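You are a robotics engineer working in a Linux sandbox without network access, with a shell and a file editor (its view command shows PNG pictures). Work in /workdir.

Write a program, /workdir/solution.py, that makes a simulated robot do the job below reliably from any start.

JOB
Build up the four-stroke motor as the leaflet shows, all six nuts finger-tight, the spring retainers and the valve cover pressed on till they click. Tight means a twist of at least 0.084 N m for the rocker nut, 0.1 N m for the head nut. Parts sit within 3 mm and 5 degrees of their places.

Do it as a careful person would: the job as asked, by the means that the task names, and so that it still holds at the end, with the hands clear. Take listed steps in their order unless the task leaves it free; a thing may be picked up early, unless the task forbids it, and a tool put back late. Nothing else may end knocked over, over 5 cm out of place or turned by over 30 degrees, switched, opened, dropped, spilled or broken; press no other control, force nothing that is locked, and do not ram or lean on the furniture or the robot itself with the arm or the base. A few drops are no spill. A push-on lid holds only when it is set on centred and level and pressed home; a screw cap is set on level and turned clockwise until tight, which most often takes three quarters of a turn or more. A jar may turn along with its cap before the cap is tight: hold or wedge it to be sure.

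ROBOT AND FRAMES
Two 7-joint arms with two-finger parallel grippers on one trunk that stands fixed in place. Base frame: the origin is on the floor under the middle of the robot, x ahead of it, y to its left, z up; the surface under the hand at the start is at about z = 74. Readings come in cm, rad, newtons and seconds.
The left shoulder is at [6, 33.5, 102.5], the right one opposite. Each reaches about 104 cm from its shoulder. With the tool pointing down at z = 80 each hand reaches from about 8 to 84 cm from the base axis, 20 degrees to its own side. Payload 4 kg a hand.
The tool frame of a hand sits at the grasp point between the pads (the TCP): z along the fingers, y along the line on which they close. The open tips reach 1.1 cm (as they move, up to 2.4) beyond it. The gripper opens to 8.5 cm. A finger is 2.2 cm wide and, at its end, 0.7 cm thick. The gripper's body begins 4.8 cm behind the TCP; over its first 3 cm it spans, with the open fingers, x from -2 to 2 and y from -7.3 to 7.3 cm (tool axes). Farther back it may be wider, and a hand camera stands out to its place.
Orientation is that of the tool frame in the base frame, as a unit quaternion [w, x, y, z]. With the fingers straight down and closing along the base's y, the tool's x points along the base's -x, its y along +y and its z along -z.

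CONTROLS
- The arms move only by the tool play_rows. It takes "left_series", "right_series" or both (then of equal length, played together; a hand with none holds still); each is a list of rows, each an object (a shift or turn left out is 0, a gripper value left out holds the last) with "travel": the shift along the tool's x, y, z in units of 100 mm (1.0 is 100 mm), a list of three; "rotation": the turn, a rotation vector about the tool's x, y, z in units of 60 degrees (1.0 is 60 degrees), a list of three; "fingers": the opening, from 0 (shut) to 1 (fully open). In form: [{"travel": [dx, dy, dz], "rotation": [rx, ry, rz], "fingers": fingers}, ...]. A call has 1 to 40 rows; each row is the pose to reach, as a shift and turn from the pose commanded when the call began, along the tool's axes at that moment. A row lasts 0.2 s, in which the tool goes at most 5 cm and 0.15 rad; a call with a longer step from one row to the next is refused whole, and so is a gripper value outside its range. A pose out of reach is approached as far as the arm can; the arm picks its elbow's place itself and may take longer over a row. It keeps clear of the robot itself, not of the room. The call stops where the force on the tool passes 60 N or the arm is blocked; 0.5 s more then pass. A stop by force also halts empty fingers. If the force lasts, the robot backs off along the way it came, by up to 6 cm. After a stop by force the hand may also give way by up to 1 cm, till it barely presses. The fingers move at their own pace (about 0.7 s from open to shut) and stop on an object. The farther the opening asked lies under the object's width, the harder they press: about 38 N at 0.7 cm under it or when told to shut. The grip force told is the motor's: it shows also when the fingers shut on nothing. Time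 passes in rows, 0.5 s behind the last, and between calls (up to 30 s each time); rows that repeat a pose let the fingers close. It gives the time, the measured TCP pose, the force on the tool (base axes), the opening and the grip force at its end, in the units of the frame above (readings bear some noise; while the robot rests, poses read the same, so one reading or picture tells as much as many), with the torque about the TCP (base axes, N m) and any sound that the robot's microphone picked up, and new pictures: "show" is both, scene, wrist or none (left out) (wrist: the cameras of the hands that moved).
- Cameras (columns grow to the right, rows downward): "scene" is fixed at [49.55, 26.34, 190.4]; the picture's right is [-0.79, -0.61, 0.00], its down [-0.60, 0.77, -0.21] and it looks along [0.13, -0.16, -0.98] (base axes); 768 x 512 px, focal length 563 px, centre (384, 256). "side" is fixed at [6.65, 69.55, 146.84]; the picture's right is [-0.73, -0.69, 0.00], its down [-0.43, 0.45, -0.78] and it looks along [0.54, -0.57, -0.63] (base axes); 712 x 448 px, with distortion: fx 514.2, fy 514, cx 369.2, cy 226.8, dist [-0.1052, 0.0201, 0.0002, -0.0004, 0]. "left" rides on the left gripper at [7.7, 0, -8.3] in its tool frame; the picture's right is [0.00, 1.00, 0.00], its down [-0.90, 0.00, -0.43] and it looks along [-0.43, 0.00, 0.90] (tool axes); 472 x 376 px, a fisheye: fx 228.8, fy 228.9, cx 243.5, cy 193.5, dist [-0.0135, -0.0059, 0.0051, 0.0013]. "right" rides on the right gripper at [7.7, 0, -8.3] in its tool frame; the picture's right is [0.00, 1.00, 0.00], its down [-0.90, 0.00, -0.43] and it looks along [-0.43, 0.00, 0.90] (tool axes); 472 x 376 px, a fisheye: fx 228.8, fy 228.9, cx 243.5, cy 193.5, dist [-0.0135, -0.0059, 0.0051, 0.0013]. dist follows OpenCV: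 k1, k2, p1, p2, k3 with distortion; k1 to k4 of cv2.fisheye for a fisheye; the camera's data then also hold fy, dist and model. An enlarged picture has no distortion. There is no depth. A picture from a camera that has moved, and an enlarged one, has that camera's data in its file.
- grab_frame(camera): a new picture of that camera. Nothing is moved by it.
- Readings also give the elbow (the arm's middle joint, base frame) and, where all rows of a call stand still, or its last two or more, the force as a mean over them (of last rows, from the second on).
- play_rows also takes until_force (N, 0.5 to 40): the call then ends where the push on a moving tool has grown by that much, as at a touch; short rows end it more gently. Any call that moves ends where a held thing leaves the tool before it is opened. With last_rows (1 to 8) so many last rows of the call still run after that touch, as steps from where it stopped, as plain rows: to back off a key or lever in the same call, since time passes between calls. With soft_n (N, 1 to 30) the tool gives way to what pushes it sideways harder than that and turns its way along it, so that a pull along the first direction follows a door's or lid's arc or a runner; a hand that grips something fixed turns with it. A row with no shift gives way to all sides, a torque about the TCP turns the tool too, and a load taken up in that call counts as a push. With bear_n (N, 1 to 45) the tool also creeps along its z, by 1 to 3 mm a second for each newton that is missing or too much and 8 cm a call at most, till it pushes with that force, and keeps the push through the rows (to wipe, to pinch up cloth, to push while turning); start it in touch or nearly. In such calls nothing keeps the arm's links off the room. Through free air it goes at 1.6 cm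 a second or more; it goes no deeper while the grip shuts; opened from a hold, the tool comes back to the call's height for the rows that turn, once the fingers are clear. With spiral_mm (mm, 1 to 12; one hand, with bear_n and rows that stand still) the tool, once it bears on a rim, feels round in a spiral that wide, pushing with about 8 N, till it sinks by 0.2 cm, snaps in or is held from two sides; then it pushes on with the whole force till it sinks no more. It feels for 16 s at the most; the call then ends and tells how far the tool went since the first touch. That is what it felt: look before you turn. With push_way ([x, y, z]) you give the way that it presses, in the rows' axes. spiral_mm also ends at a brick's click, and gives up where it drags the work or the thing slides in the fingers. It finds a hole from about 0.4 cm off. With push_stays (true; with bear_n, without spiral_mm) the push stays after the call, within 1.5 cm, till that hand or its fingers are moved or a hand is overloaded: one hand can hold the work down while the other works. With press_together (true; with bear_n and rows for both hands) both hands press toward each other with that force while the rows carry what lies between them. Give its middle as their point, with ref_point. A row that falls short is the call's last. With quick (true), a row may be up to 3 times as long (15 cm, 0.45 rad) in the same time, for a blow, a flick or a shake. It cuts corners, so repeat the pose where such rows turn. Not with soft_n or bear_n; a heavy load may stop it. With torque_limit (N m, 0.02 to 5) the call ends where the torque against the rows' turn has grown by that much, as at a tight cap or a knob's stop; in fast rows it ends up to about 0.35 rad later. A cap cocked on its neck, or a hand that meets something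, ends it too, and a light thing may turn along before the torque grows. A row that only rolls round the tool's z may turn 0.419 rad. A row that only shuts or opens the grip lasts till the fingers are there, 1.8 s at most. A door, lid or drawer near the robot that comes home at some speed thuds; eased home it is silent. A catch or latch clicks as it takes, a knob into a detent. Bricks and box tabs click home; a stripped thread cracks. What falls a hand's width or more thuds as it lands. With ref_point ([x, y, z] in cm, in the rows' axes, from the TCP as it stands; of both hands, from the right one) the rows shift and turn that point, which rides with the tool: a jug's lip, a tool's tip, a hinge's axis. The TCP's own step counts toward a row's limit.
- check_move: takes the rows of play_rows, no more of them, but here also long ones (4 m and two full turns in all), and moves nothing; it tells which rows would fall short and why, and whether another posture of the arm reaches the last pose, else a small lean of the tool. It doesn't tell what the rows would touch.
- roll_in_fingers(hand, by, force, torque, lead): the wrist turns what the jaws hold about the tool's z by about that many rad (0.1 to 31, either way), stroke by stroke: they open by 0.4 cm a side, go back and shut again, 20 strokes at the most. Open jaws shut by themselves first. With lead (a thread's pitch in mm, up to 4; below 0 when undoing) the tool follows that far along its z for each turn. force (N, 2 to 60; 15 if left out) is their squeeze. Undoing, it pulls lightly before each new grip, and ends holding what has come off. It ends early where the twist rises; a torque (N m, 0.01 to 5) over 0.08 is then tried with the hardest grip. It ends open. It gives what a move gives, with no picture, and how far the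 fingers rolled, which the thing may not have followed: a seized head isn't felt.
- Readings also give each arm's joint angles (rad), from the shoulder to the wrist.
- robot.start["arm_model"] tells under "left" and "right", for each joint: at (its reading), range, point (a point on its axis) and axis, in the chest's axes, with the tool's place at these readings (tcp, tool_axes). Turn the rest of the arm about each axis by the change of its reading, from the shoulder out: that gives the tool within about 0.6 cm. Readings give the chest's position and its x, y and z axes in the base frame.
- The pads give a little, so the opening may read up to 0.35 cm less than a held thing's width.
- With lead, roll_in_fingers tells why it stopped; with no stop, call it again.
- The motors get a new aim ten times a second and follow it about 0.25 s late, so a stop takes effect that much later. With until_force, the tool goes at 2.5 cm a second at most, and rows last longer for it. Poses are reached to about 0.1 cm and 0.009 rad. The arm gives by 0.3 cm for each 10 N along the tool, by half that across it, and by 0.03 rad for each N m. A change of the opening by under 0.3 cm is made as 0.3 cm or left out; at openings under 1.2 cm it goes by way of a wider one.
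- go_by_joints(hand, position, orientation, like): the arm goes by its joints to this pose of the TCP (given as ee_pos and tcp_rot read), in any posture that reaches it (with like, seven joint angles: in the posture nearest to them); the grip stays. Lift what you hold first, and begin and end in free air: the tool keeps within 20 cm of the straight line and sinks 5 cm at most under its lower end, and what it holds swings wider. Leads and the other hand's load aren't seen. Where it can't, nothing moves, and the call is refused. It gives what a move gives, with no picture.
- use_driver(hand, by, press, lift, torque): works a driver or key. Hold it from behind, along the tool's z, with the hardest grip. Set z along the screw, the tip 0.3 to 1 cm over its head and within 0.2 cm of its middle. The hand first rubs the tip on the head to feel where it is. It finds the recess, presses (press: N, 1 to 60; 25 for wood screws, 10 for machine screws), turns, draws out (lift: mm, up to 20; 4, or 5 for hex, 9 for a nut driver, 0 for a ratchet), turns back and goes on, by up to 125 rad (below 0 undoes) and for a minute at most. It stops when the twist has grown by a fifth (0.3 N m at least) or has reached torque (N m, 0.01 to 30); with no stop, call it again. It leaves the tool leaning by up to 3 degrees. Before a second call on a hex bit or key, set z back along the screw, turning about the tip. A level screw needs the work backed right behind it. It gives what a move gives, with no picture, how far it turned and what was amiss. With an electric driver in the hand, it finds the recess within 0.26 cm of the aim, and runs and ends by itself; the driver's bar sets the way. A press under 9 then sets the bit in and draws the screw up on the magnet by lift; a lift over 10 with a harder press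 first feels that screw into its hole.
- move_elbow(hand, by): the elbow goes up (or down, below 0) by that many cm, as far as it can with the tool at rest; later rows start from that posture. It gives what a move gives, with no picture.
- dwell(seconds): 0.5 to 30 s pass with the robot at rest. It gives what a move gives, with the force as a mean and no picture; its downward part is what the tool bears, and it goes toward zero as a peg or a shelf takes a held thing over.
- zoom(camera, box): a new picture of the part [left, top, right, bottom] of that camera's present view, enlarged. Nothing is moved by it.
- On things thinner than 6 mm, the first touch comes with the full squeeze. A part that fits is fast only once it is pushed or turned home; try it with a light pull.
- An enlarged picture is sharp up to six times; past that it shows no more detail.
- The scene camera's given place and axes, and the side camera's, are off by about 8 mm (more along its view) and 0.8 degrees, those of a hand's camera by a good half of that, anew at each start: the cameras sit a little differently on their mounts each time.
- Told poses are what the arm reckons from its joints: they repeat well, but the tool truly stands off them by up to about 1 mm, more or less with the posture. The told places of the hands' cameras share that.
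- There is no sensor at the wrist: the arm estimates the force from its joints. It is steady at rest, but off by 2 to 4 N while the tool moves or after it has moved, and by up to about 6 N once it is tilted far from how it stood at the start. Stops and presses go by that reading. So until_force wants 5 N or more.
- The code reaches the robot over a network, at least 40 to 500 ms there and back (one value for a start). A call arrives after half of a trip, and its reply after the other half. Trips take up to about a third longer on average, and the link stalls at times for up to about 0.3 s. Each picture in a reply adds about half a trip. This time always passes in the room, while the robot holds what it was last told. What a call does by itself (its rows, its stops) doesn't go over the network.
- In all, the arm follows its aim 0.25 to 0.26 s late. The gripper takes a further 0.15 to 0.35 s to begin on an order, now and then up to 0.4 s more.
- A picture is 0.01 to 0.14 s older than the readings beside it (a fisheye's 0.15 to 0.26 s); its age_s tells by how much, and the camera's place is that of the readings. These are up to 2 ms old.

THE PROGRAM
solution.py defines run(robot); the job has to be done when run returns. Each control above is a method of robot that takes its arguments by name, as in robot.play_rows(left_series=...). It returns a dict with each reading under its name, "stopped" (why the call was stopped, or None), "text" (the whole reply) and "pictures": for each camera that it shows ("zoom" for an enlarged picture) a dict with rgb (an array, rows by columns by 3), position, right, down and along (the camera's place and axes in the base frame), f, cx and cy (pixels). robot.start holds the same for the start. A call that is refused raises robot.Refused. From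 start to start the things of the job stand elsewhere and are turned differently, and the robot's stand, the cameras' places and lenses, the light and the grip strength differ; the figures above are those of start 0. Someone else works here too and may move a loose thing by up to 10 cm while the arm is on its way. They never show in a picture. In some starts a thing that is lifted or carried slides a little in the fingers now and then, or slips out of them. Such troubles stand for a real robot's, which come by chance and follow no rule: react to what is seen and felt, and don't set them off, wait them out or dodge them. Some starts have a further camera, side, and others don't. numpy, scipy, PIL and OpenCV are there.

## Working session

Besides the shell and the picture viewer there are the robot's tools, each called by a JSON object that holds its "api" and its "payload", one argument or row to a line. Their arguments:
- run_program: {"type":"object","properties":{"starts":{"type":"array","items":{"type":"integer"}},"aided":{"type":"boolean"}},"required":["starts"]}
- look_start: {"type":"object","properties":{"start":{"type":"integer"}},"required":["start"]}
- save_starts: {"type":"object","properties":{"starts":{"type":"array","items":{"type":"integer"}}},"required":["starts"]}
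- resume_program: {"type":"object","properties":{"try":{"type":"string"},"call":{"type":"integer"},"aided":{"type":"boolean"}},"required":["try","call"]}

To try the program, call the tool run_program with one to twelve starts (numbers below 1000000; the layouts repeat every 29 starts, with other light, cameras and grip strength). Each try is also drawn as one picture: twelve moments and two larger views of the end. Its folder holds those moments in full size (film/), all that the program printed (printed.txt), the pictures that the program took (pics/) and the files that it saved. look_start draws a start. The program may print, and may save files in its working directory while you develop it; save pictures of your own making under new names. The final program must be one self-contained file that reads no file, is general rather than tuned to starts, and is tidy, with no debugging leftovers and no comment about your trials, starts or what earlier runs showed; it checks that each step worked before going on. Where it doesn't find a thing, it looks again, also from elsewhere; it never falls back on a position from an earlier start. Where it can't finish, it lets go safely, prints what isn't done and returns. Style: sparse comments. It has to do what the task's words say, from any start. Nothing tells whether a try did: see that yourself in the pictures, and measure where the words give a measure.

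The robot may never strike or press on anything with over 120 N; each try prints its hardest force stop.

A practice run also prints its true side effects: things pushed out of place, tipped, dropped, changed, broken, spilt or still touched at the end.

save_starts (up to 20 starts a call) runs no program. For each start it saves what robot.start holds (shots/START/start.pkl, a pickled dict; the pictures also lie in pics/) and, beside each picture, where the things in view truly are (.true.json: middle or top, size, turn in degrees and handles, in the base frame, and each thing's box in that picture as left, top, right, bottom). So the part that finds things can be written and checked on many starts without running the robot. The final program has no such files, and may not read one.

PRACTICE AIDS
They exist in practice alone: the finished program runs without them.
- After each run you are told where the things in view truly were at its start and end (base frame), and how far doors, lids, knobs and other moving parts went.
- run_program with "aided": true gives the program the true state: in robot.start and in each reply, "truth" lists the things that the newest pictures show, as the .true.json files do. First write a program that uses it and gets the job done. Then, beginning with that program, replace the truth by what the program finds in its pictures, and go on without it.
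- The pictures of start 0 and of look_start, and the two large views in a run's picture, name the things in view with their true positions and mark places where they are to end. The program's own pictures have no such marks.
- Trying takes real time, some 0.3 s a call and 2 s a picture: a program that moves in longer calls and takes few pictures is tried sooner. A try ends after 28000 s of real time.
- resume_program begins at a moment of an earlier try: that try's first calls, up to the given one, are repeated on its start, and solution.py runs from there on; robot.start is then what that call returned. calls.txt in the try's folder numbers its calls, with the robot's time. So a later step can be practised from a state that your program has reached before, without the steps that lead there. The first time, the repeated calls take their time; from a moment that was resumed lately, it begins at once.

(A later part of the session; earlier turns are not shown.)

```bash
cd /workdir && wc -l src/*.py && cat src/10_geom.py src/15_shape.py src/17_kinds.py
```

```text
   119 src/10_geom.py
   293 src/15_shape.py
   127 src/17_kinds.py
   141 src/20_view.py
    71 src/25_fit.py
   153 src/27_detect.py
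   224 src/30_arm.py
    87 src/40_terrain.py
   156 src/50_plan.py
   305 src/60_bench.py
   389 src/70_job.py
  2065 total
"""Builds up the four-stroke motor with both arms, guided by the hand cameras. Lengths in cm."""
import itertools
import re
from collections import namedtuple
from contextlib import suppress
from dataclasses import dataclass, replace
from functools import cached_property, lru_cache

import cv2
import numpy as np
from scipy import ndimage
from scipy.spatial import ConvexHull
from scipy.spatial.transform import Rotation

TABLE = 74.0
EX, EY, UP = np.eye(3)


class Trouble(Exception):
    """A step did not work out."""


# ---------------------------------------------------------------- geometry

def vec(*values):
    return np.array(values, float)


def norm(v):
    return float(np.linalg.norm(v))


def unit(v):
    return v / (np.linalg.norm(v, axis=-1, keepdims=True) + 1e-12)


def dot(a, b):
    return np.sum(a * b, axis=-1)


def turn(rotvec):
    return Rotation.from_rotvec(rotvec).as_matrix()


def rotvec(R):
    return Rotation.from_matrix(R).as_rotvec()


def tipping(a, b):
    """The shortest turn that takes direction a to direction b."""
    axis = np.cross(a, b)
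    return turn(unit(axis) * np.arctan2(norm(axis), a @ b))


def about_z(angle):
    c, s = np.cos(angle), np.sin(angle)
    return np.array([[c, -s, 0], [s, c, 0], [0, 0, 1]])


def wrap(angle, period=2 * np.pi):
    return (angle + period / 2) % period - period / 2


def heading(v):
    return float(np.arctan2(v[1], v[0]))


class Pose:
    """A place and a turn, or a stack of them."""

    def __init__(self, p=(0, 0, 0), R=None):
        self.p = np.array(p, float)
        self.R = np.eye(3) if R is None else R

    def __matmul__(self, other):
        return Pose(self(other.p), self.R @ other.R)

    def __call__(self, points):
        points = np.asarray(points, float)
        return points @ self.R.swapaxes(-1, -2) + (self.p[..., None, :] if points.ndim > 1 else self.p)

    def pick(self, index):
        return Pose(self.p[index], self.R[index])

    def inv(self):
        return Pose(-self.R.T @ self.p, self.R.T)

    def moved(self, shift):
        return Pose(self.p + shift, self.R)

    def raised(self, height):
        return self.moved(np.multiply.outer(height, UP))

    def turned(self, R, centre=None):
        centre = self.p if centre is None else centre
        return Pose(centre + R @ (self.p - centre), R @ self.R)

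    @property
    def yaw(self):
        return heading(self.R[:, 0])


def stack(poses):
    return Pose([pose.p for pose in poses], np.array([pose.R for pose in poses]))


def flat(x, y, z, yaw=0.0):
    return Pose((x, y, z), about_z(yaw))


def downward(yaw, tilt=0.0):
    """Tool axes with the fingers down. At yaw 0 the camera is on the robot's side; tilt raises it."""
    return about_z(yaw) @ np.diag([-1.0, 1.0, -1.0]) @ turn(tilt * EY)


def tip_depth(width):
    return np.sqrt(5.75 ** 2 - (width / 2 - 0.57) ** 2) - 3.3


# ---------------------------------------------------------------- shapes

def ring(r, n, x=0.0, y=0.0):
    angle = (np.arange(n) + 0.5) * 2 * np.pi / n
    return np.column_stack([x + r * np.cos(angle), y + r * np.sin(angle)])


def oblong(x0, x1, y0, y1, r=0.0):
    corners = [(x1 - r, y1 - r), (x0 + r, y1 - r), (x0 + r, y0 + r), (x1 - r, y0 + r)]
    angles = np.pi / 2 * (np.linspace(0, 1, 4) if r else vec(0))
    return np.array([(x + r * np.cos(a), y + r * np.sin(a))
                     for i, (x, y) in enumerate(corners) for a in angles + i * np.pi / 2])


def level(points, z):
    return np.column_stack([points, np.full(len(points), z)])


def pairs(x, *ys):
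    return [(side * x, y) for y in ys for side in (-1, 1)]


class Shape:
    """Convex bodies, with the edges and round flanks that show on them."""

    def __init__(self, step):
        self.step, self.bodies, self.edges, self.tubes, self.balls = step, [], [], [], []

    def line(self, a, b):
        a, b = np.array(a, float), np.array(b, float)
        n = max(1, round(norm(b - a) / self.step))
        return np.stack([a + (b - a) * (np.arange(n)[:, None] + 0.5) / n, np.tile(unit(b - a), (n, 1))], axis=1)

    def trace(self, points, closed=True):
        for a, b in zip(points, list(points[1:]) + [points[0]] * closed):
            self.edges.extend(self.line(a, b))
        return self

    def hole(self, x, y, r, *heights):
        spokes = level(ring(1, max(12, round(6.3 * r / self.step))), 0)
        self.edges += [(vec(x, y, z) + r * s, np.cross(UP, s)) for z in heights for s in spokes]
        return self

    def solid(self, *corners):
        self.bodies.append(np.vstack(corners).astype(float))
        return self

    def prism(self, polygon, z0, z1):
        low, high = level(polygon, z0), level(polygon, z1)
        if len(polygon) <= 6:
            for a, b in zip(low, high):
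                self.edges.extend(self.line(a, b))
        return self.trace(low).trace(high).solid(low, high)

    def peg(self, x, y, r, z0, z1):
        self.tubes.append((vec(x, y, z0), vec(x, y, z1), r))
        return self.hole(x, y, r, z0, z1).solid(*(level(ring(r, 16 if r > 0.8 else 8, x, y), z) for z in (z0, z1)))

    def add(self, other, pose):
        self.bodies += [pose(body) for body in other.bodies]
        self.edges += [(pose(point), pose.R @ tangent) for point, tangent in other.edges]
        self.tubes += [(pose(a), pose(b), r) for a, b, r in other.tubes]
        return self

    @cached_property
    def corners(self):
        return np.vstack(self.bodies)

    @cached_property
    def centre(self):
        return (self.corners.min(axis=0) + self.corners.max(axis=0)) / 2

    @cached_property
    def radius(self):
        return float(np.linalg.norm(self.corners - self.centre, axis=1).max())

    @cached_property
    def planes(self):
        faces = [np.unique(ConvexHull(body).equations.round(4) + 0.0, axis=0) for body in self.bodies]
        return np.float32(np.vstack(faces)), np.cumsum([0] + [len(f) for f in faces[:-1]])

    @cached_property
    def fixed_edges(self):
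        return np.array(self.edges).reshape(-1, 2, 3)

    @cached_property
    def skin(self):
        """Points all over its surface, a step apart."""
        points = []
        for body in self.bodies:
            for triangle in body[ConvexHull(body).simplices]:
                n = int(np.ceil(np.linalg.norm(triangle - np.roll(triangle, 1, axis=0), axis=1).max() / self.step))
                points.append(np.array([(i, j, n - i - j) for i in range(n + 1) for j in range(n + 1 - i)]) / n @ triangle)
        points = np.vstack(self.bodies + points)
        return points[np.unique((points / self.step).round(), axis=0, return_index=True)[1]]

    def hides(self, points, eye, skin=-0.025):
        hidden = np.zeros(len(points), bool)
        near = np.linalg.norm(np.cross(unit(points - eye), self.centre - eye), axis=1) < self.radius + 0.1
        if near.any():
            planes, first = self.planes
            height = planes[:, :3] @ np.float32(points[near].T) + planes[:, 3:] - np.float32(skin)
            fall = height - (planes @ np.float32([*eye, 1]) - np.float32(skin))[:, None] + np.float32(1e-6)
            enter = np.maximum.reduceat(np.where(fall > 0, height / fall, 0), first)
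            leave = np.minimum.reduceat(np.where(fall < 0, height / fall, 1), first)
            hidden[near] = (np.maximum(enter, 0) < leave).any(axis=0)
        return hidden

    def outline(self, eye, most=2000):
        """Points and tangents of all that shows from the eye."""
        edges = [self.fixed_edges]
        for a, b, r in self.tubes:
            axis = (b - a) / norm(b - a)
            across = eye - a - axis * (axis @ (eye - a))
            if norm(across) > r + 0.15 * norm(eye - b):
                c, across, along = r / norm(across), across / norm(across), self.line(a, b)
                aside = np.sqrt(1 - c * c) * (axis[[1, 2, 0]] * across[[2, 0, 1]] - axis[[2, 0, 1]] * across[[1, 2, 0]])
                edges += [along + np.array([r * (c * across + side * aside), 0 * UP]) for side in (-1, 1)]
        for centre, r in self.balls:
            sight, c = unit(eye - centre), r / norm(eye - centre)
            spokes = level(ring(1, max(32, int(6.3 * r / self.step))), 0) @ tipping(UP, sight).T
            edges.append(np.stack([centre + r * (c * sight + np.sqrt(1 - c * c) * spokes), np.cross(sight, spokes)], axis=1))
        edges = np.concatenate(edges)
        edges = edges[np.linspace(0, len(edges) - 1, min(len(edges), most)).astype(int)]
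        edges = edges[~self.hides(edges[:, 0], eye)]
        return edges[:, 0], edges[:, 1]


ALONG_X = Pose(R=turn(np.pi / 2 * EY))
ALONG_Y = Pose(R=turn(-np.pi / 2 * EX))
UPSIDE_DOWN = Pose(R=turn(np.pi * EY))

# The motor's frame lies on the table under the block: x along its long side, y toward the push rods.
BLOCK_TOP, DECK = 9.2, 12.4
STUDS, ROD_HOLES = pairs(5.2, 3.8, -3.8), pairs(1.9, 2.6)
ROCKER_STUDS, VALVES = pairs(1.9, 0.0), pairs(1.9, -2.6)
HEXAGON = ring(0.75, 6)
ROD_LENGTH, BALL_RADIUS = 11.1, 9.6


def block_shape():
    shape = Shape(0.3).prism(oblong(-9.5, 9.5, -6.6, 6.6, 0.8), 0, 0.7)
    top = oblong(-6.4, 6.4, -5.2, 5.2, 1.0)
    shape.trace(level(top, BLOCK_TOP)).solid(level(top, 0.7), level(top, BLOCK_TOP))
    shape.hole(0, -1.3, 2.6, BLOCK_TOP)
    for x, y in ROD_HOLES:
        shape.hole(x, y, 0.46, BLOCK_TOP)
    for x, y in STUDS:
        shape.peg(x, y, 0.39, BLOCK_TOP, BLOCK_TOP + 3.0).peg(x, y, 0.37, BLOCK_TOP + 3.0, BLOCK_TOP + 4.0)
    for x, y in pairs(8.0, 5.0, -5.0):
        shape.solid(*(level(ring(0.8, 8, x, y), z) for z in (0.7, 1.4)))
    return shape.add(Shape(0.3).peg(0, 0, 1.9, 6.0, 6.7).peg(0, 0, 0.7, 6.7, 8.7), ALONG_X.raised(2.95))


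def gasket_shape():
    shape = Shape(0.25).prism(oblong(-6.3, 6.3, -5.1, 5.1, 1.0), 0, 0.2)
    shape.hole(0, -1.3, 2.7, 0.2).hole(0, -1.3, 3.0, 0.2)
    for (x, y), r in zip(STUDS + ROD_HOLES, [0.47] * 4 + [0.6] * 2):
        shape.hole(x, y, r, 0.2)
    return shape


def valve_gear_shape(step):
    """The inner part of the head."""
    shape = Shape(step).solid(*(level(oblong(-6.4, 6.4, -5.2, 5.2, 1.0), z) for z in (0, 3.0)))
    shape.prism(oblong(-2.7, 2.7, -1.1, 1.7), 3.0, 4.25).trace(level(oblong(-2.55, 2.55, -0.95, 1.55), 4.4))
    shape.trace(level(oblong(-3.33, 3.33, -4.0, 4.0, 0.4), 3.47))
    for wall in ((3.2, 3.5, -4.1, 4.1), (-3.5, -3.2, -4.1, 4.1), (-3.4, 3.4, 3.85, 4.15), (-3.4, 3.4, -4.15, -3.85)):
        shape.solid(level(oblong(*wall), 3.0), level(oblong(*wall), 3.47))
    for x, y in ROD_HOLES:
        shape.hole(x, y, 0.5, 3.0)
    for x, y in ROCKER_STUDS:
        shape.peg(x, y, 0.5, 4.4, 6.35).peg(x, y, 0.3, 6.35, 7.38).peg(x, y, 0.21, 7.38, 7.5)
    for x, y in VALVES:
        shape.peg(x, y, 0.6, 3.0, 3.7).peg(x, y, 0.3, 3.8, 6.35).peg(x, y, 0.21, 6.35, 6.45)
    return shape


def head_shape():
    shape, top = valve_gear_shape(0.25), oblong(-6.4, 6.4, -5.2, 5.2, 1.0)
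    shape.trace(level(top, 3.0)).trace(level(top, 0))
    for x, y in STUDS:
        shape.hole(x, y, 0.47, 3.0)
    plug = Shape(0.25).peg(0, 0, 0.8, -6.0, -5.2).peg(0, 0, 0.52, -7.8, -6.0).peg(0, 0, 0.2, -8.6, -7.8)
    ports = Shape(0.25).peg(0, 0, 1.0, 6.4, 7.0).peg(0, 0, 1.0, -7.0, -6.4)
    return shape.add(plug, ALONG_Y.raised(1.5)).add(ports, ALONG_X.moved(vec(0, -1.3, 1.5)))


def stud_ends_shape():
    """The block's studs where they stand out of the head."""
    shape = Shape(0.05)
    for x, y in STUDS:
        shape.hole(x, y, 0.47, 3.0).peg(x, y, 0.38, 3.0, 3.7).hole(x, y, 0.29, 3.9)
    return shape


def plate_shape():
    shape = Shape(0.15).prism(oblong(-2.8, 2.8, -0.9, 3.4, 0.4), 0, 0.25)
    for (x, y), r in zip(ROCKER_STUDS + ROD_HOLES, (0.58, 0.58, 0.41, 0.41)):
        shape.hole(x, y, r, 0.25)
    return shape.prism(oblong(-0.65, 0.65, 0.6, 0.9), 0.25, 1.7)


def rod_shape():
    shape, ends = Shape(0.2), (0.3 * UP, (ROD_LENGTH - 0.3) * UP)
    shape.tubes, shape.balls = [(*ends, 0.3)], [(end, 0.3) for end in ends]
    return shape.solid(*(level(ring(0.3, 12), z) for z in (0.3, ROD_LENGTH - 0.3)), [0 * UP, ROD_LENGTH * UP])


def rocker_shape():
    shape = Shape(0.15).prism(oblong(-0.85, 0.85, -3.2, 3.2, 0.3), 0, 0.25).hole(0, 0, 0.35, 0, 0.25)
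    side = [(0, -3.0), (-0.6, -3.0), (-1.2, -1.0), (-1.2, 1.0), (-0.6, 3.0), (0, 3.0)]
    return shape.add(Shape(0.15).prism(side, 0.65, 0.85).prism(side, -0.85, -0.65), ALONG_X)


def cover_shape():
    shape = Shape(0.2).prism(oblong(-3.8, 3.8, -4.5, 4.5, 0.75), 0, 6.13)
    return shape.prism(oblong(-1.2, 1.2, -2.8, 2.8, 0.35), 6.2, 7.3).trace(level(oblong(-0.9, 0.9, -2.5, 2.5), 7.6))


def ball_shape(r):
    shape = Shape(0.3)
    shape.balls = [(0 * UP, r)]
    rings = [level(ring(r * np.cos(a), 24), r * np.sin(a)) for a in (-1.4, -0.7, *np.linspace(0, 1.4, 10))]
    for pair in zip(rings, rings[1:]):
        shape.solid(*pair)
    return shape


def leaflet_shape():
    """A board that leans back by 30 degrees over its foot plate."""
    shape = Shape(0.4).trace([(0, -21, 0.2), (0, 21, 0.2)], False)
    for y in (-21, 21):
        shape.trace([(14.85, y, 25.9), (0, y, 0.2), (18, y, 0.2)], False)
    for x in np.arange(0, 14.8, 0.99):
        shape.solid([(x + dx, y, z) for y in (-21, 21) for dx in (0, 0.99) for z in (0, 0.2 + 1.732 * (x + dx))])
    return shape.solid(*(level(oblong(14.85, 18.5, -21, 21), z) for z in (0, 25.9)))


def head_nut_shape():
    return Shape(0.1).peg(0, 0, 0.85, 0, 0.15).prism(HEXAGON, 0.15, 1.6).hole(0, 0, 0.44, 0, 1.6)


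def rocker_nut_shape():
    return Shape(0.1).peg(0, 0, 0.55, 0, 0.98).prism(HEXAGON, 0.98, 1.89).hole(0, 0, 0.33, 0, 1.89)


def retainer_shape():
    return Shape(0.1).peg(0, 0, 1.05, 0, 0.6).hole(0, 0, 0.9, 0.75).solid(level(ring(1.05, 16), 0.6), level(ring(0.9, 16), 0.75)).hole(0, 0, 0.33, 0, 0.75)


@lru_cache(maxsize=None)
def pads_shape(width):
    """The finger pads as the hand camera sees them."""
    shape, tip = Shape(0.2), tip_depth(width) - 0.42
    root = tip - 3.37
    for side in (-1, 1):
        inner, rubber, outer = side * (width / 2 + vec(0, 0.15, 0.65))
        for x, y in ((1.1, outer), (1.1, rubber), (-1.1, inner)):
            shape.trace([(x, y, root + 0.1), (x, y, tip - 0.1)], False)
        for z in (root, tip):
            shape.add(Shape(0.05).trace([(1.1, rubber, z), (1.1, outer, z)], False), Pose())
        shape.solid(*(level(oblong(-1.1, 1.1, inner, outer), z) for z in (root, tip)))
    return shape


@lru_cache(maxsize=None)
def finger_shape(width):
    shape, tip = Shape(0.3), tip_depth(width)

    def section(x, y0, y1, z):
        return level(oblong(-x, x, y0, y1), z)

    for side in (-1, 1):
        inner, outer, bracket, knee, elbow = side * (width / 2 + vec(0, 0.65, 1.3, 3.05, 6.4 - 0.4 * width))
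        shape.solid(section(1.1, inner, outer, tip), section(1.1, inner, outer, tip - 3.75))
        shape.solid(section(0.7, outer, bracket, tip - 0.65), section(1.35, inner, knee, tip - 4.5))
        shape.solid(section(1.35, inner, knee, tip - 4.5), section(1.9, side * 0.5, elbow, -6.0), section(1.9, side * 0.5, elbow, -8.0))
    return shape


@lru_cache(maxsize=None)
def wrist_points():
    """The gripper's body with its plug and cameras, and the arm up to the wrist."""
    near, far = Shape(0.8), Shape(1.8)
    near.solid(level(oblong(-2, 2, -2, 2), -4.8), *(level(oblong(-2, 2, -4.2, 4.2), z) for z in (-8.3, -10)))
    near.solid(*(level(ring(3.8, 24), z) for z in (-10, -14))).solid(*(level(oblong(-5.4, -3.4, -1.3, 1.3), z) for z in (-8.6, -12.2)))
    near.solid([(x, y, z) for y in (-1.4, 1.4) for x, z in ((3.7, -11.6), (3.7, -12.8), (6.3, -9.3), (8.4, -8.3), (9.9, -11.2))])
    far.solid(*(level(oblong(3.5, 8, -4.6, 4.6), z) for z in (-13, -18)))
    far.solid(level(ring(3.9, 12), -14), level(ring(4.8, 12), -26), level(ring(4.8, 12), -34))
    return np.vstack([near.skin, far.skin])


# ---------------------------------------------------------------- the parts

UPRIGHT = Pose()
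ON_ITS_SIDE = ALONG_X


@dataclass(eq=False)
class Grip:
    """Where the pads take a part. They close along the y of its axes and stay above the floor.

    Slant is the most that the hand may lean at the seat. Skew and sway are how far the pads may
    be turned or tipped against the part when it is only moved aside. Angles in degrees.
    """
    centre: tuple
    axes: np.ndarray
    width: float
    floor: float
    slant: float = -1
    pinch: float = 0.8
    gap: float = 1.0
    skew: float = 0
    sway: float = 0
    turning: bool = False

    @property
    def asked(self):
        return max(0, self.width - self.pinch)

    @property
    def least(self):
        """The opening under which the pads hold nothing."""
        return max(self.asked + 0.1, self.width - 0.35)


@dataclass(eq=False)
class Kind:
    name: str
    count: int
    colour: str
    size: float
    shape: Shape
    period: float = 2 * np.pi
    grips: tuple = ()
    laid_out: Pose = UPRIGHT
    fallen: tuple = ()

    def resting(self, attitude):
        """The pose over the table's origin in which it rests in that attitude."""
        corners = attitude(self.shape.corners)
        middle = attitude(self.shape.centre)
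        return attitude.moved(vec(-middle[0], -middle[1], attitude.p[2] - corners[:, 2].min()))

    def ground(self, pose):
        """The height of what it rests on in that pose, not counting a stand of its own."""
        return max(TABLE, pose(self.shape.corners)[:, 2].min() - self.laid_out.p[2])

    def guesses(self, spot, attitude, grain):
        period = self.period if abs(attitude.R[2, 2]) > 0.9 else 2 * np.pi
        yaws = np.linspace(0, period, max(1, int(period * self.shape.radius / grain / 2.2)), endpoint=False)
        return [flat(*spot, yaw) @ self.resting(attitude) for yaw in yaws]


@dataclass(eq=False)
class Part:
    kind: Kind
    pose: Pose
    quality: float = 0.0
    mounted: bool = False
    shifted: bool = False

    @property
    def body(self):
        return self.kind.shape, self.pose

    @property
    def centre(self):
        return self.pose(self.kind.shape.centre)

    @property
    def top(self):
        return self.pose(self.kind.shape.corners)[:, 2].max()

    @property
    def ground(self):
        return self.kind.ground(self.pose)


ALONG, ACROSS, ENDWAYS = np.eye(3), about_z(np.pi / 2), turn(np.pi / 2 * EX)
BLOCK = Kind("block", 1, "grey", 8.5, block_shape())
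HOLDER = Kind("rod holder", 1, "pale", 3.0, Shape(0.2).prism(oblong(-3.9, 3.9, -1.8, 1.8), 0, 3.6), np.pi)
GASKET_STAND = Kind("gasket stand", 1, "pale", 5.0, Shape(0.2).prism(oblong(-4.5, 4.5, -4.5, 4.5), -1.6, -0.4))
PEG_STAND = Kind("peg stand", 1, "pale", 2.2, Shape(0.2).prism(oblong(-2.2, 2.2, -2.2, 2.2), 0, 1.2).peg(0, 0, 0.6, 1.2, 3.0), np.pi / 2)
BALL = Kind("ball", 1, "foreign", 9.5, ball_shape(BALL_RADIUS), 0)
LEAFLET = Kind("leaflet", 2, "foreign", 21.0, leaflet_shape())
GASKET = Kind("gasket", 1, "green", 6.0, gasket_shape(), laid_out=UPRIGHT.raised(1.6), fallen=(UPRIGHT,), grips=(
    Grip((0, 3.14, 0.25), ALONG, 3.9, -0.3, 9, pinch=0.4, gap=0.9),
    *(Grip((x, -1.3, 0.25), ACROSS, 3.82, -0.3, 9, pinch=0.4, gap=0.9) for x in (-4.38, 4.38))))
HEAD = Kind("head", 1, "grey", 6.5, head_shape(), grips=(
    Grip((0, 0.3, 3.8), ALONG, 2.8, 3.2, 4, gap=1.4),
    Grip((0, 0.3, 4.0), ACROSS, 5.4, 3.6, 12)))
HEAD_NUT = Kind("head nut", 4, "grey", 0.85, head_nut_shape(), np.pi / 3, fallen=(ON_ITS_SIDE, UPSIDE_DOWN), grips=(
    Grip((0, 0, 1.2), ACROSS, 1.3, 0.7, 6, pinch=0.3, gap=1.1, skew=30, sway=24),
    Grip((0, 0, 1.0), ALONG, 1.5, 0.15, pinch=0.5, skew=30, sway=12, turning=True)))
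PLATE = Kind("guide plate", 1, "brass", 2.7, plate_shape(), grips=(
    Grip((0, 0.75, 1.15), ALONG, 0.3, 0.5, 20, gap=1.3, skew=30, sway=12),))
ROD = Kind("push rod", 2, "grey", 1.4, rod_shape(), 0, fallen=(ON_ITS_SIDE,), grips=(
    Grip((0, 0, 10.55), ALONG, 0.6, 9.6, 45, gap=1.6),
    Grip((0, 0, 10.0), ALONG, 0.6, 8.8, 55, gap=1.4, turning=True)))
SPRING = Kind("spring", 2, "blue", 1.1, Shape(0.1).peg(0, 0, 1.0, 0, 2.4).hole(0, 0, 0.72, 0, 2.4), 0, fallen=(ON_ITS_SIDE,), grips=(
    Grip((0, 0, 1.85), ALONG, 2.0, 1.3, 16, pinch=0.3, sway=24),
    Grip((0, 0, 1.5), ALONG, 2.0, 0.15, pinch=0.3, skew=20, sway=12, turning=True)))
RETAINER = Kind("retainer", 2, "brass", 1.05, retainer_shape(), 0, fallen=(UPSIDE_DOWN,), grips=(
    Grip((0, 0, 0.4), ALONG, 2.1, 0.2, 9),
    Grip((0, 0, 0.55), ALONG, 2.1, 0.1),
    Grip((0, 0, 0.4), ALONG, 2.1, 0.1, turning=True)))
ROCKER = Kind("rocker", 2, "grey", 1.9, rocker_shape(), np.pi, fallen=(ON_ITS_SIDE, UPSIDE_DOWN), grips=(
    Grip((0, 0, 0.75), ACROSS, 1.7, 0.2, 20, skew=20, sway=18),
    *(Grip((0, 0, 0.45), ALONG, 6.4, 0.1, turning=turning) for turning in (False, True))))
ROCKER_NUT = Kind("rocker nut", 2, "brass", 0.9, rocker_nut_shape(), np.pi / 3, laid_out=ON_ITS_SIDE, fallen=(UPRIGHT, UPSIDE_DOWN), grips=(
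    Grip((0, 0, 1.55), ACROSS, 1.3, 1.12, 6, pinch=0.3, gap=1.1, skew=30, sway=18),
    Grip((0, 0, 1.43), ALONG, 1.5, 0.15, pinch=0.5, skew=30, sway=12, turning=True),
    Grip((0, 0, 0.95), ENDWAYS, 1.89, 0.15, pinch=0.5, skew=30, sway=18, turning=True)))
COVER = Kind("cover", 1, "red", 4.8, cover_shape(), np.pi, grips=(
    Grip((0, 0, 6.9), ACROSS, 2.4, 6.35, 25, gap=1.4),))
LARGE, SMALL = (BLOCK, HEAD, GASKET, COVER, PLATE, HOLDER, PEG_STAND), (ROCKER, SPRING, RETAINER, ROCKER_NUT, HEAD_NUT)
```

```bash
cd /workdir && cat src/70_job.py
```

```text
# ---------------------------------------------------------------- the job

@dataclass
class Step:
    """Seat and entry are heights over the carrier's base: where the part ends and where it starts to go on.

    Rest is how far over its seat it lies until it is fastened. Drag is the turn that its nut will give it.
    """
    kind: Kind
    carrier: Kind
    marks: Shape
    places: list
    seat: float
    entry: float
    rest: float = 0.0
    push: float = 0.0
    astride: tuple = ()
    pitch: float = 0.0
    twist: float = 0.0
    drag: float = 0.0

    @property
    def rise(self):
        return self.entry + HOVER - self.seat - self.rest


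MIDDLE, STUD_ENDS, VALVE_GEAR = [(0, 0)], stud_ends_shape(), valve_gear_shape(0.1)
STEPS = (
    Step(GASKET, BLOCK, BLOCK.shape, MIDDLE, BLOCK_TOP, BLOCK_TOP + 4.1, rest=0.35),
    Step(HEAD, BLOCK, BLOCK.shape, MIDDLE, BLOCK_TOP + 0.2, BLOCK_TOP + 4.1),
    Step(HEAD_NUT, HEAD, STUD_ENDS, STUDS, 3.0, 3.9, rest=0.7, pitch=0.125, twist=0.18),
    Step(PLATE, HEAD, VALVE_GEAR, MIDDLE, 4.4, 7.5),
    Step(ROD, PLATE, PLATE.shape, ROD_HOLES, 2.05 - ROD_LENGTH, 0.25),
    Step(SPRING, HEAD, VALVE_GEAR, VALVES, 3.0, 6.45),
    Step(RETAINER, HEAD, VALVE_GEAR, VALVES, 5.4, 6.45, rest=0.15, push=22, astride=(0.9, 0.75)),
    Step(ROCKER, HEAD, VALVE_GEAR, ROCKER_STUDS, 6.4, 7.5, drag=-0.025),
    Step(ROCKER_NUT, HEAD, VALVE_GEAR, ROCKER_STUDS, 6.65, 7.5, rest=0.65, pitch=0.1, twist=0.15),
    Step(COVER, HEAD, VALVE_GEAR, MIDDLE, 3.0, 8.6, rest=0.3, push=25, astride=(3.2, 6.2)),
)
HOVER = 1.2
SIXTH = np.pi / 3
NUDGES = ((0, 0), (0.17, 0), (-0.17, 0), (0, 0), (0, 0.14), (0, -0.14), (0.35, 0), (-0.35, 0))


class Job(Bench):
    def carrier(self, step):
        for part in self.parts:
            if part.kind is step.carrier:
                return part
        raise Trouble(f"the {step.carrier.name} is nowhere to be seen")

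    @property
    def has_clicked(self):
        return any(arm.clicks for arm in self.arms)

    def seat(self, step, place, yaw=0.0):
        return self.carrier(step).pose @ flat(*place, step.seat, yaw)

    # ------------------------------------------------------------ fetching

    def onward(self, terrain, starts, step, place):
        """A plan that brings a part to its seat or, if it doesn't stand upright, a quarter turn nearer to that."""
        kind = step.kind
        if is_upright(starts[0]) or kind is ROD:
            seats = alike(self.seat(step, place, -step.drag).raised(step.rest), SIXTH / 6 if step.pitch else kind.period)
            return choose(self.arms, terrain, kind, starts, seats, step)
        attitude = ON_ITS_SIDE if starts[0].R[2, 2] < -0.9 else UPRIGHT
        return choose(self.arms, terrain, kind, starts, terrain.in_the_open(kind.shape, Pose(TABLE * UP) @ kind.resting(attitude)))

    def aside(self, terrain, part, like=None):
        """A plan that only moves the part into the open, turned about like the given pose."""
        goals = [goal for goal in terrain.in_the_open(part.kind.shape, part.pose) if not like or norm(rotvec(goal.R @ like.R.T)) < 0.6]
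        return choose(self.arms, terrain, part.kind, alike(part.pose, part.kind.period), goals, rough=True)

    def plan(self, part, step, place):
        """The part's next move, or None, and the cost of getting it to its seat."""
        terrain = self.terrain(part)
        plan = self.onward(terrain, alike(part.pose, part.kind.period), step, place)
        cost = plan.cost if plan else np.inf
        if cost > 4 and part.kind not in (GASKET, ROD) and (not plan or not part.shifted):
            later = self.onward(terrain, terrain.in_the_open(part.kind.shape, part.pose), step, place)
            first = later and later.cost + 2.5 < cost and self.aside(terrain, part, None if is_upright(part.pose) else later.start)
            if first and first.risk + later.cost + 2.5 < cost:
                plan, cost = first, first.risk + later.cost + 2.5
        return plan, cost + 20 * max(0, SURE - part.quality)

    def shift(self, part, plan):
        if self.take(part, plan):
            part.shifted = plan.is_rough
            self.put_down(plan.goal)

    def raked(self, part, plan):
        """Sweeps the part toward the open if no grasp reaches it, or if it lies low and that makes for a far better one."""
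        if part.kind not in SMALL or plan and (plan.risk <= 4 or part.top > TABLE + 1.55):
            return False
        terrain, best, least = self.terrain(part), None, plan.risk - 1.5 if plan else np.inf
        for stroke in itertools.islice(rakes(self.arms, terrain, part), 6):
            then = self.aside(terrain, replace(part, pose=stroke.goal))
            risk = then.risk if then else 99
            if risk < least:
                best, least = stroke, risk - 1.5
            if least < 0:
                break
        if best:
            self.rake(part, best)
        return bool(best)

    def make_room(self, part):
        """Gets the part's nearest neighbour out of the way; if there is none, the part may not be what it seems."""
        near = [other for other in self.parts if other.kind in SMALL + (PLATE, COVER, HEAD) and not other.mounted and other is not part]
        for other in sorted(near, key=lambda other: norm(other.centre - part.centre)):
            plan = norm(other.centre - part.centre) < 18 and not other.shifted and self.aside(self.terrain(other), other)
            if plan:
                return self.shift(other, plan)
        self.lose_track(part)

    def clear_around_block(self):
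        """Moves into the open what would be hard to take once the motor has grown."""
        block = self.all_of(BLOCK)[0]
        grown = [Part(HEAD, block.pose.raised(BLOCK_TOP + 0.2)), Part(COVER, block.pose.raised(DECK))]

        def cleared(part):
            later = self.aside(self.terrain(part, adding=grown), part)
            if later and later.risk <= 1.5:
                return False
            now = self.aside(self.terrain(part), part)
            if self.raked(part, now):
                return True
            if now and (not later or now.risk < later.risk - 1):
                self.shift(part, now)
                return True
            return False

        for _ in range(5):
            if self.missing():
                self.survey()
            near = [part for part in self.parts if part.kind in SMALL + (PLATE,) and norm((part.centre - block.centre)[:2]) < 20]
            near.sort(key=lambda part: -norm(part.centre - block.centre))
            if not sum(cleared(part) for part in near if part in self.parts and not part.shifted):
                break

    def fetch(self, step, place):
        """Ends with a part in the fingers in a hold that fits the seat; gives its yaw on the seat."""
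        sighted = None
        for _ in range(14):
            if not self.all_of(step.kind):
                self.survey()
            options = [(*self.plan(part, step, place), part) for part in self.all_of(step.kind)]
            if not options:
                raise Trouble(f"the {step.kind.name} is nowhere to be seen")
            plan, _, part = min(options, key=lambda option: option[1])
            if self.raked(part, plan):
                continue
            if not plan:
                self.make_room(part)
            elif not plan.is_final:
                self.shift(part, plan)
            else:
                if step.kind.shape.radius > 6.5 and sighted is not plan.arm:
                    sighted = plan.arm
                    self.travel(sighted, (plan.goal @ plan.hold).raised(step.rise), 8.5)
                    self.sight(sighted, step, place)
                if self.take(part, plan):
                    return (self.carrier(step).pose.inv() @ plan.goal).yaw
        raise Trouble(f"the {step.kind.name} could not be fetched")

    # ------------------------------------------------------------ fitting

    def sight(self, arm, step, place):
        """Measures the carrier from where the arm is, around the seat."""
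        carrier, large = self.carrier(step), step.kind.shape.radius > 6.5
        spot = vec(*place, step.entry - (3.0 if large else 0.6))
        view = arm.look(carrier.pose(spot), 9.0 if large else 2.5 if step.marks is STUD_ENDS else 4.5)
        screens = [screen for screen in self.screens(view, carrier) if screen[0] is not BLOCK.shape]
        slack = vec(0.15, 0.15, 0, 0, 0, 0 if step.marks is STUD_ENDS else 0.01)
        guesses = [carrier.pose] + [pose for _, pose in search(view, step.marks, [carrier.pose], 0.35, 0.04, screens, spot)]
        fits = [fit([(view, step.marks, screens)], pose, slack, reach=0.15, pivot=spot) for pose in guesses]
        quality, pose = max(((agreement(view, step.marks, pose, screens)[0], pose) for pose in fits), key=lambda item: item[0])
        if quality > PLAUSIBLE:
            shift = pose @ carrier.pose.inv()
            for part in self.parts:
                if part.mounted or part is carrier:
                    part.pose = shift @ part.pose
        return quality

    def insert(self, step, place, yaw):
        """Lowers the load onto its seat, or as far as it goes without force."""
        load, arm = self.load, self.load.arm
        entry = step.entry - step.seat

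        def tool(height):
            seat = self.seat(step, place, yaw).raised(height)
            return arm.within_reach(seat @ load.hold, seat.p)

        def height():
            return load.pose.p[2] - self.seat(step, place).p[2]

        def sink():
            if height() < step.rest + 1.0 or not arm.feel(arm.aim.raised(step.rest + 0.6 - height()), 0.3):
                arm.feel(arm.aim.raised(step.rest - 0.15 - height()), 0.12)
            return height() < step.rest + 0.13

        for attempt, (ahead, across) in enumerate(NUDGES):
            self.travel(arm, tool(entry + HOVER))
            if step.kind.shape.radius < 6.5:
                self.sight(arm, step, place)
            self.gauge()
            arm.follow(between(arm.aim, tool(entry + 0.9)) + between(tool(entry + 0.9), tool(entry + 0.55), 0.12))
            drift = (arm.aim.p - arm.pose.p) * (1, 1, 0) + ahead * np.cross(UP, arm.aim.R[:, 1]) + across * arm.aim.R[:, 1]
            arm.move(tool(entry + 0.25).moved(drift), stride=0.1)
            if not arm.feel(arm.aim.raised(max(-0.85, step.rest - entry - 0.4)), 0.12) and sink() or height() < step.rest + 0.13:
                return
            if height() < entry - 0.5 or step.kind is HEAD or attempt > 3 and step.kind is not ROD:
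                arm.play([arm.aim], bear_n=8, spiral_mm=3, push_way=(-arm.aim.R[2]).tolist())
                if sink():
                    return
            arm.move(arm.aim.raised(entry + HOVER - height()), stride=0.5)
        raise Trouble(f"the {step.kind.name} does not go on")

    def press(self, step, arm, part):
        """Pushes the part down with the fingertips, one on either side of its middle, till it clicks."""
        width, height = step.astride
        R = arm.aim.R
        tips = vec(np.clip(-15 * R[2, 0], -0.65, 0.65), 0, tip_depth(width))
        tool = Pose(part.pose(vec(0, 0, height + step.rest + 0.3)) - R @ tips, R)
        arm.fingers(width)
        arm.follow(between(arm.aim, tool.raised(1.0)) + between(tool.raised(1.0), tool, 0.25))
        for force in (step.push, step.push + 7, step.push + 14):
            if not self.has_clicked:
                arm.play([arm.aim] * 12, bear_n=force, push_way=(-arm.aim.R[2]).tolist())
        arm.move(arm.within_reach(arm.aim.raised(3.0)), stride=1.0)
        arm.settle()
        return self.has_clicked

    def start_nut(self, step):
        """Turns the held nut as far as the wrist goes; gives how far it went down, or None if it can still be lifted off."""
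        arm, axis, sunk = self.load.arm, self.load.pose.p, 0.0
        lead = step.pitch / (2 * np.pi)
        arm.move(arm.aim.raised(-0.08))
        for _ in range(3):
            angles = np.arange(0.125, min(arm.roll_left(), 5), 0.125)
            if len(angles) > 3:
                sunk += lead * arm.twist([arm.within_reach(arm.aim.turned(about_z(-a), axis).raised(-lead * a), axis + UP) for a in angles], 0.2)
        return sunk if arm.feel(arm.aim.raised(1.0), 0.12) and arm.stopped else None

    def tighten(self, step, arm, axis, sunk):
        """Runs the nut down its stud, stroke by stroke; tells whether it ends tight. Axis: the middle of its seat."""
        grip, lead = step.kind.grips[0], step.pitch / (2 * np.pi)

        def roll(pose, by, sink):
            n = int(abs(by) / 0.4) + 1
            return [pose @ flat(0, 0, sink * by * i / n, by * i / n) for i in range(n + 1)]

        def wind_back(sixths):
            tips = axis + (max(0, step.rest - sunk) + grip.floor + 0.05) * UP
            upright = arm.within_reach(Pose(tips + tip_depth(grip.width) * UP, downward(arm.aim.yaw + np.pi)), tips + 0.4 * UP)
            arm.fingers(grip.width + 0.7)
            arm.follow(between(arm.aim, upright, 0.5)[:-1] + roll(upright, -SIXTH * sixths, 0))

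        arm.fingers(grip.width + 0.7)
        arm.settle()
        askew = False
        for _ in range(20):
            wind_back(int((5.25 - arm.roll_left()) / SIXTH) - 0.5 * askew)
            arm.fingers(grip.width - 0.2)
            axis = axis + 0.7 * arm.pose.R[:, 1] * ((arm.pose.p - arm.aim.p) @ arm.pose.R[:, 1])
            sunk += lead * arm.twist(roll(arm.aim, arm.roll_left(), lead), 0.15)
            askew = arm.width > grip.width + 0.1
            if (arm.stopped or askew) and sunk > step.rest - 0.1 or sunk > step.rest + 0.25:
                break
        wind_back(round(arm.posture(arm.aim).roll / SIXTH))
        firm = 0
        for _ in range(12):
            arm.note(arm.robot.roll_in_fingers(hand=arm.side, by=4.0, lead=10 * step.pitch, torque=step.twist))
            rolled = float(re.search(r"fingers rolled: (\S+)", arm.text)[1])
            firm = firm + 1 if "rose to the torque" in (arm.stopped or "") and rolled < 0.5 else 0
            if firm == 2 or "hold nothing" in (arm.stopped or ""):
                break
        arm.move(arm.within_reach(arm.aim.raised(3.0)), stride=0.8)
        arm.settle()
        return firm == 2

    def fasten(self, step, arm, part, axis, sunk):
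        if step.pitch and not self.tighten(step, arm, axis, sunk):
            raise Trouble(f"the {part.kind.name} does not get tight")
        if step.push and not self.press(step, arm, part):
            raise Trouble(f"the {part.kind.name} does not click")

    def check(self, arm, part, least=PLAUSIBLE):
        """How high the part is seen over its seat; infinite if it isn't seen there."""
        shape = part.kind.shape
        view = arm.look(part.pose(10 * UP), 4.5) if part.kind is ROD else arm.look(part.centre, shape.radius + 1.5)
        screens = self.screens(view, part)
        yaws = np.arange(4) * SIXTH / 4 if part.kind.period == SIXTH else [0]
        guesses = [part.pose @ flat(0, 0, z, yaw) for z in (0, 0.3, 0.6) for yaw in yaws]
        fits = [fit([(view, shape, screens)], pose, vec(0.08, 0.08, 0.2, 0.01, 0.01, 0.1), reach=0.25) for pose in guesses]
        quality, pose = max(((agreement(view, shape, pose, screens)[0], pose) for pose in fits), key=lambda item: item[0])
        offset = part.pose.inv() @ pose
        if quality < least or norm(offset.p[:2]) > 0.45:
            return np.inf
        if part.kind in (HEAD, PLATE):
            part.pose = part.pose @ flat(*offset.p[:2], 0, offset.yaw)
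        return offset.p[2]

    # ------------------------------------------------------------ seeing a step through

    def put_on(self, step, place):
        yaw = self.fetch(step, place)
        part, arm = self.load.part, self.load.arm
        for each in self.arms:
            each.clicks = 0
        for _ in range(3):
            self.insert(step, place, yaw)
            sunk = self.start_nut(step) if step.pitch else 0.0
            if sunk is not None:
                break
        else:
            raise Trouble(f"the {part.kind.name} does not take the thread")
        seat, part.mounted = self.seat(step, place, yaw), True
        axis = vec(*self.load.pose.p[:2], seat.p[2])
        if step.pitch:
            part.pose, arm.load = seat, None
            self.parts.append(part)
        else:
            self.let_go(seat, 0.6)
        self.fasten(step, arm, part, axis, sunk)
        if self.check(arm, part) > 0.4:
            raise Trouble(f"the {part.kind.name} is not seen on its seat")

    def revisit(self, step, place, part):
        """Has another look at a part that was left on its seat and fastens it, or starts afresh if it is gone."""
        terrain = self.terrain(part)
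        plan = self.onward(terrain, terrain.in_the_open(part.kind.shape, part.pose), step, place)
        if not plan:
            raise Trouble(f"there is no way to the {part.kind.name}")
        opening = plan.grip.width + 0.6
        self.travel(plan.arm, self.stand_off(part, plan.goal @ plan.hold, opening).raised(step.rest), opening)
        if step.kind.shape.radius < 6.5:
            self.sight(plan.arm, step, place)
        height = self.check(plan.arm, part)
        if height > step.rest + 0.4:
            self.lose_track(part)
            self.put_on(step, place)
        else:
            self.fasten(step, plan.arm, part, part.pose.p, step.rest - np.clip(height, 0, step.rest))

    def mount(self, step, place):
        for part in self.all_of(step.kind, mounted=True):
            if norm(part.pose.p - self.seat(step, place).p) < 1:
                return self.revisit(step, place, part)
        if step.kind is HEAD:
            self.clear_around_block()
        self.put_on(step, place)

    def recover(self, step, place):
        """Frees the hands after a mishap, and looks for what has gone astray: it may have fallen onto its seat."""
        self.free_hands()
        arm = next((arm for arm in self.arms if arm.dropped), None)
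        if not arm:
            return self.survey()
        part, arm.dropped = arm.dropped, None
        seated = replace(part, pose=self.seat(step, place, (self.carrier(step).pose.inv() @ part.pose).yaw), mounted=True)
        if part.kind is step.kind and norm((part.pose.p - seated.pose.p)[:2]) < 0.6 and self.check(arm, seated, SURE) < step.rest + 0.4:
            self.parts.append(seated)
        else:
            self.look_around(part.centre)

    def persist(self, step, place):
        for attempt in range(6):
            try:
                if attempt:
                    self.recover(step, place)
                return self.mount(step, place)
            except Exception as trouble:
                reason = str(trouble)
        raise Trouble(reason)


def run(robot):
    job, left = Job(robot), [(step, place) for step in STEPS for place in step.places]
    try:
        job.wake()
        while left:
            job.persist(*left[0])
            left.pop(0)
    except (Trouble, robot.Refused) as trouble:
        print(f"Stopped: {trouble}. Not done: {', '.join(step.kind.name for step, _ in left)}.")
    if not job.withdraw():
        print("The hands could not be brought clear.")
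```

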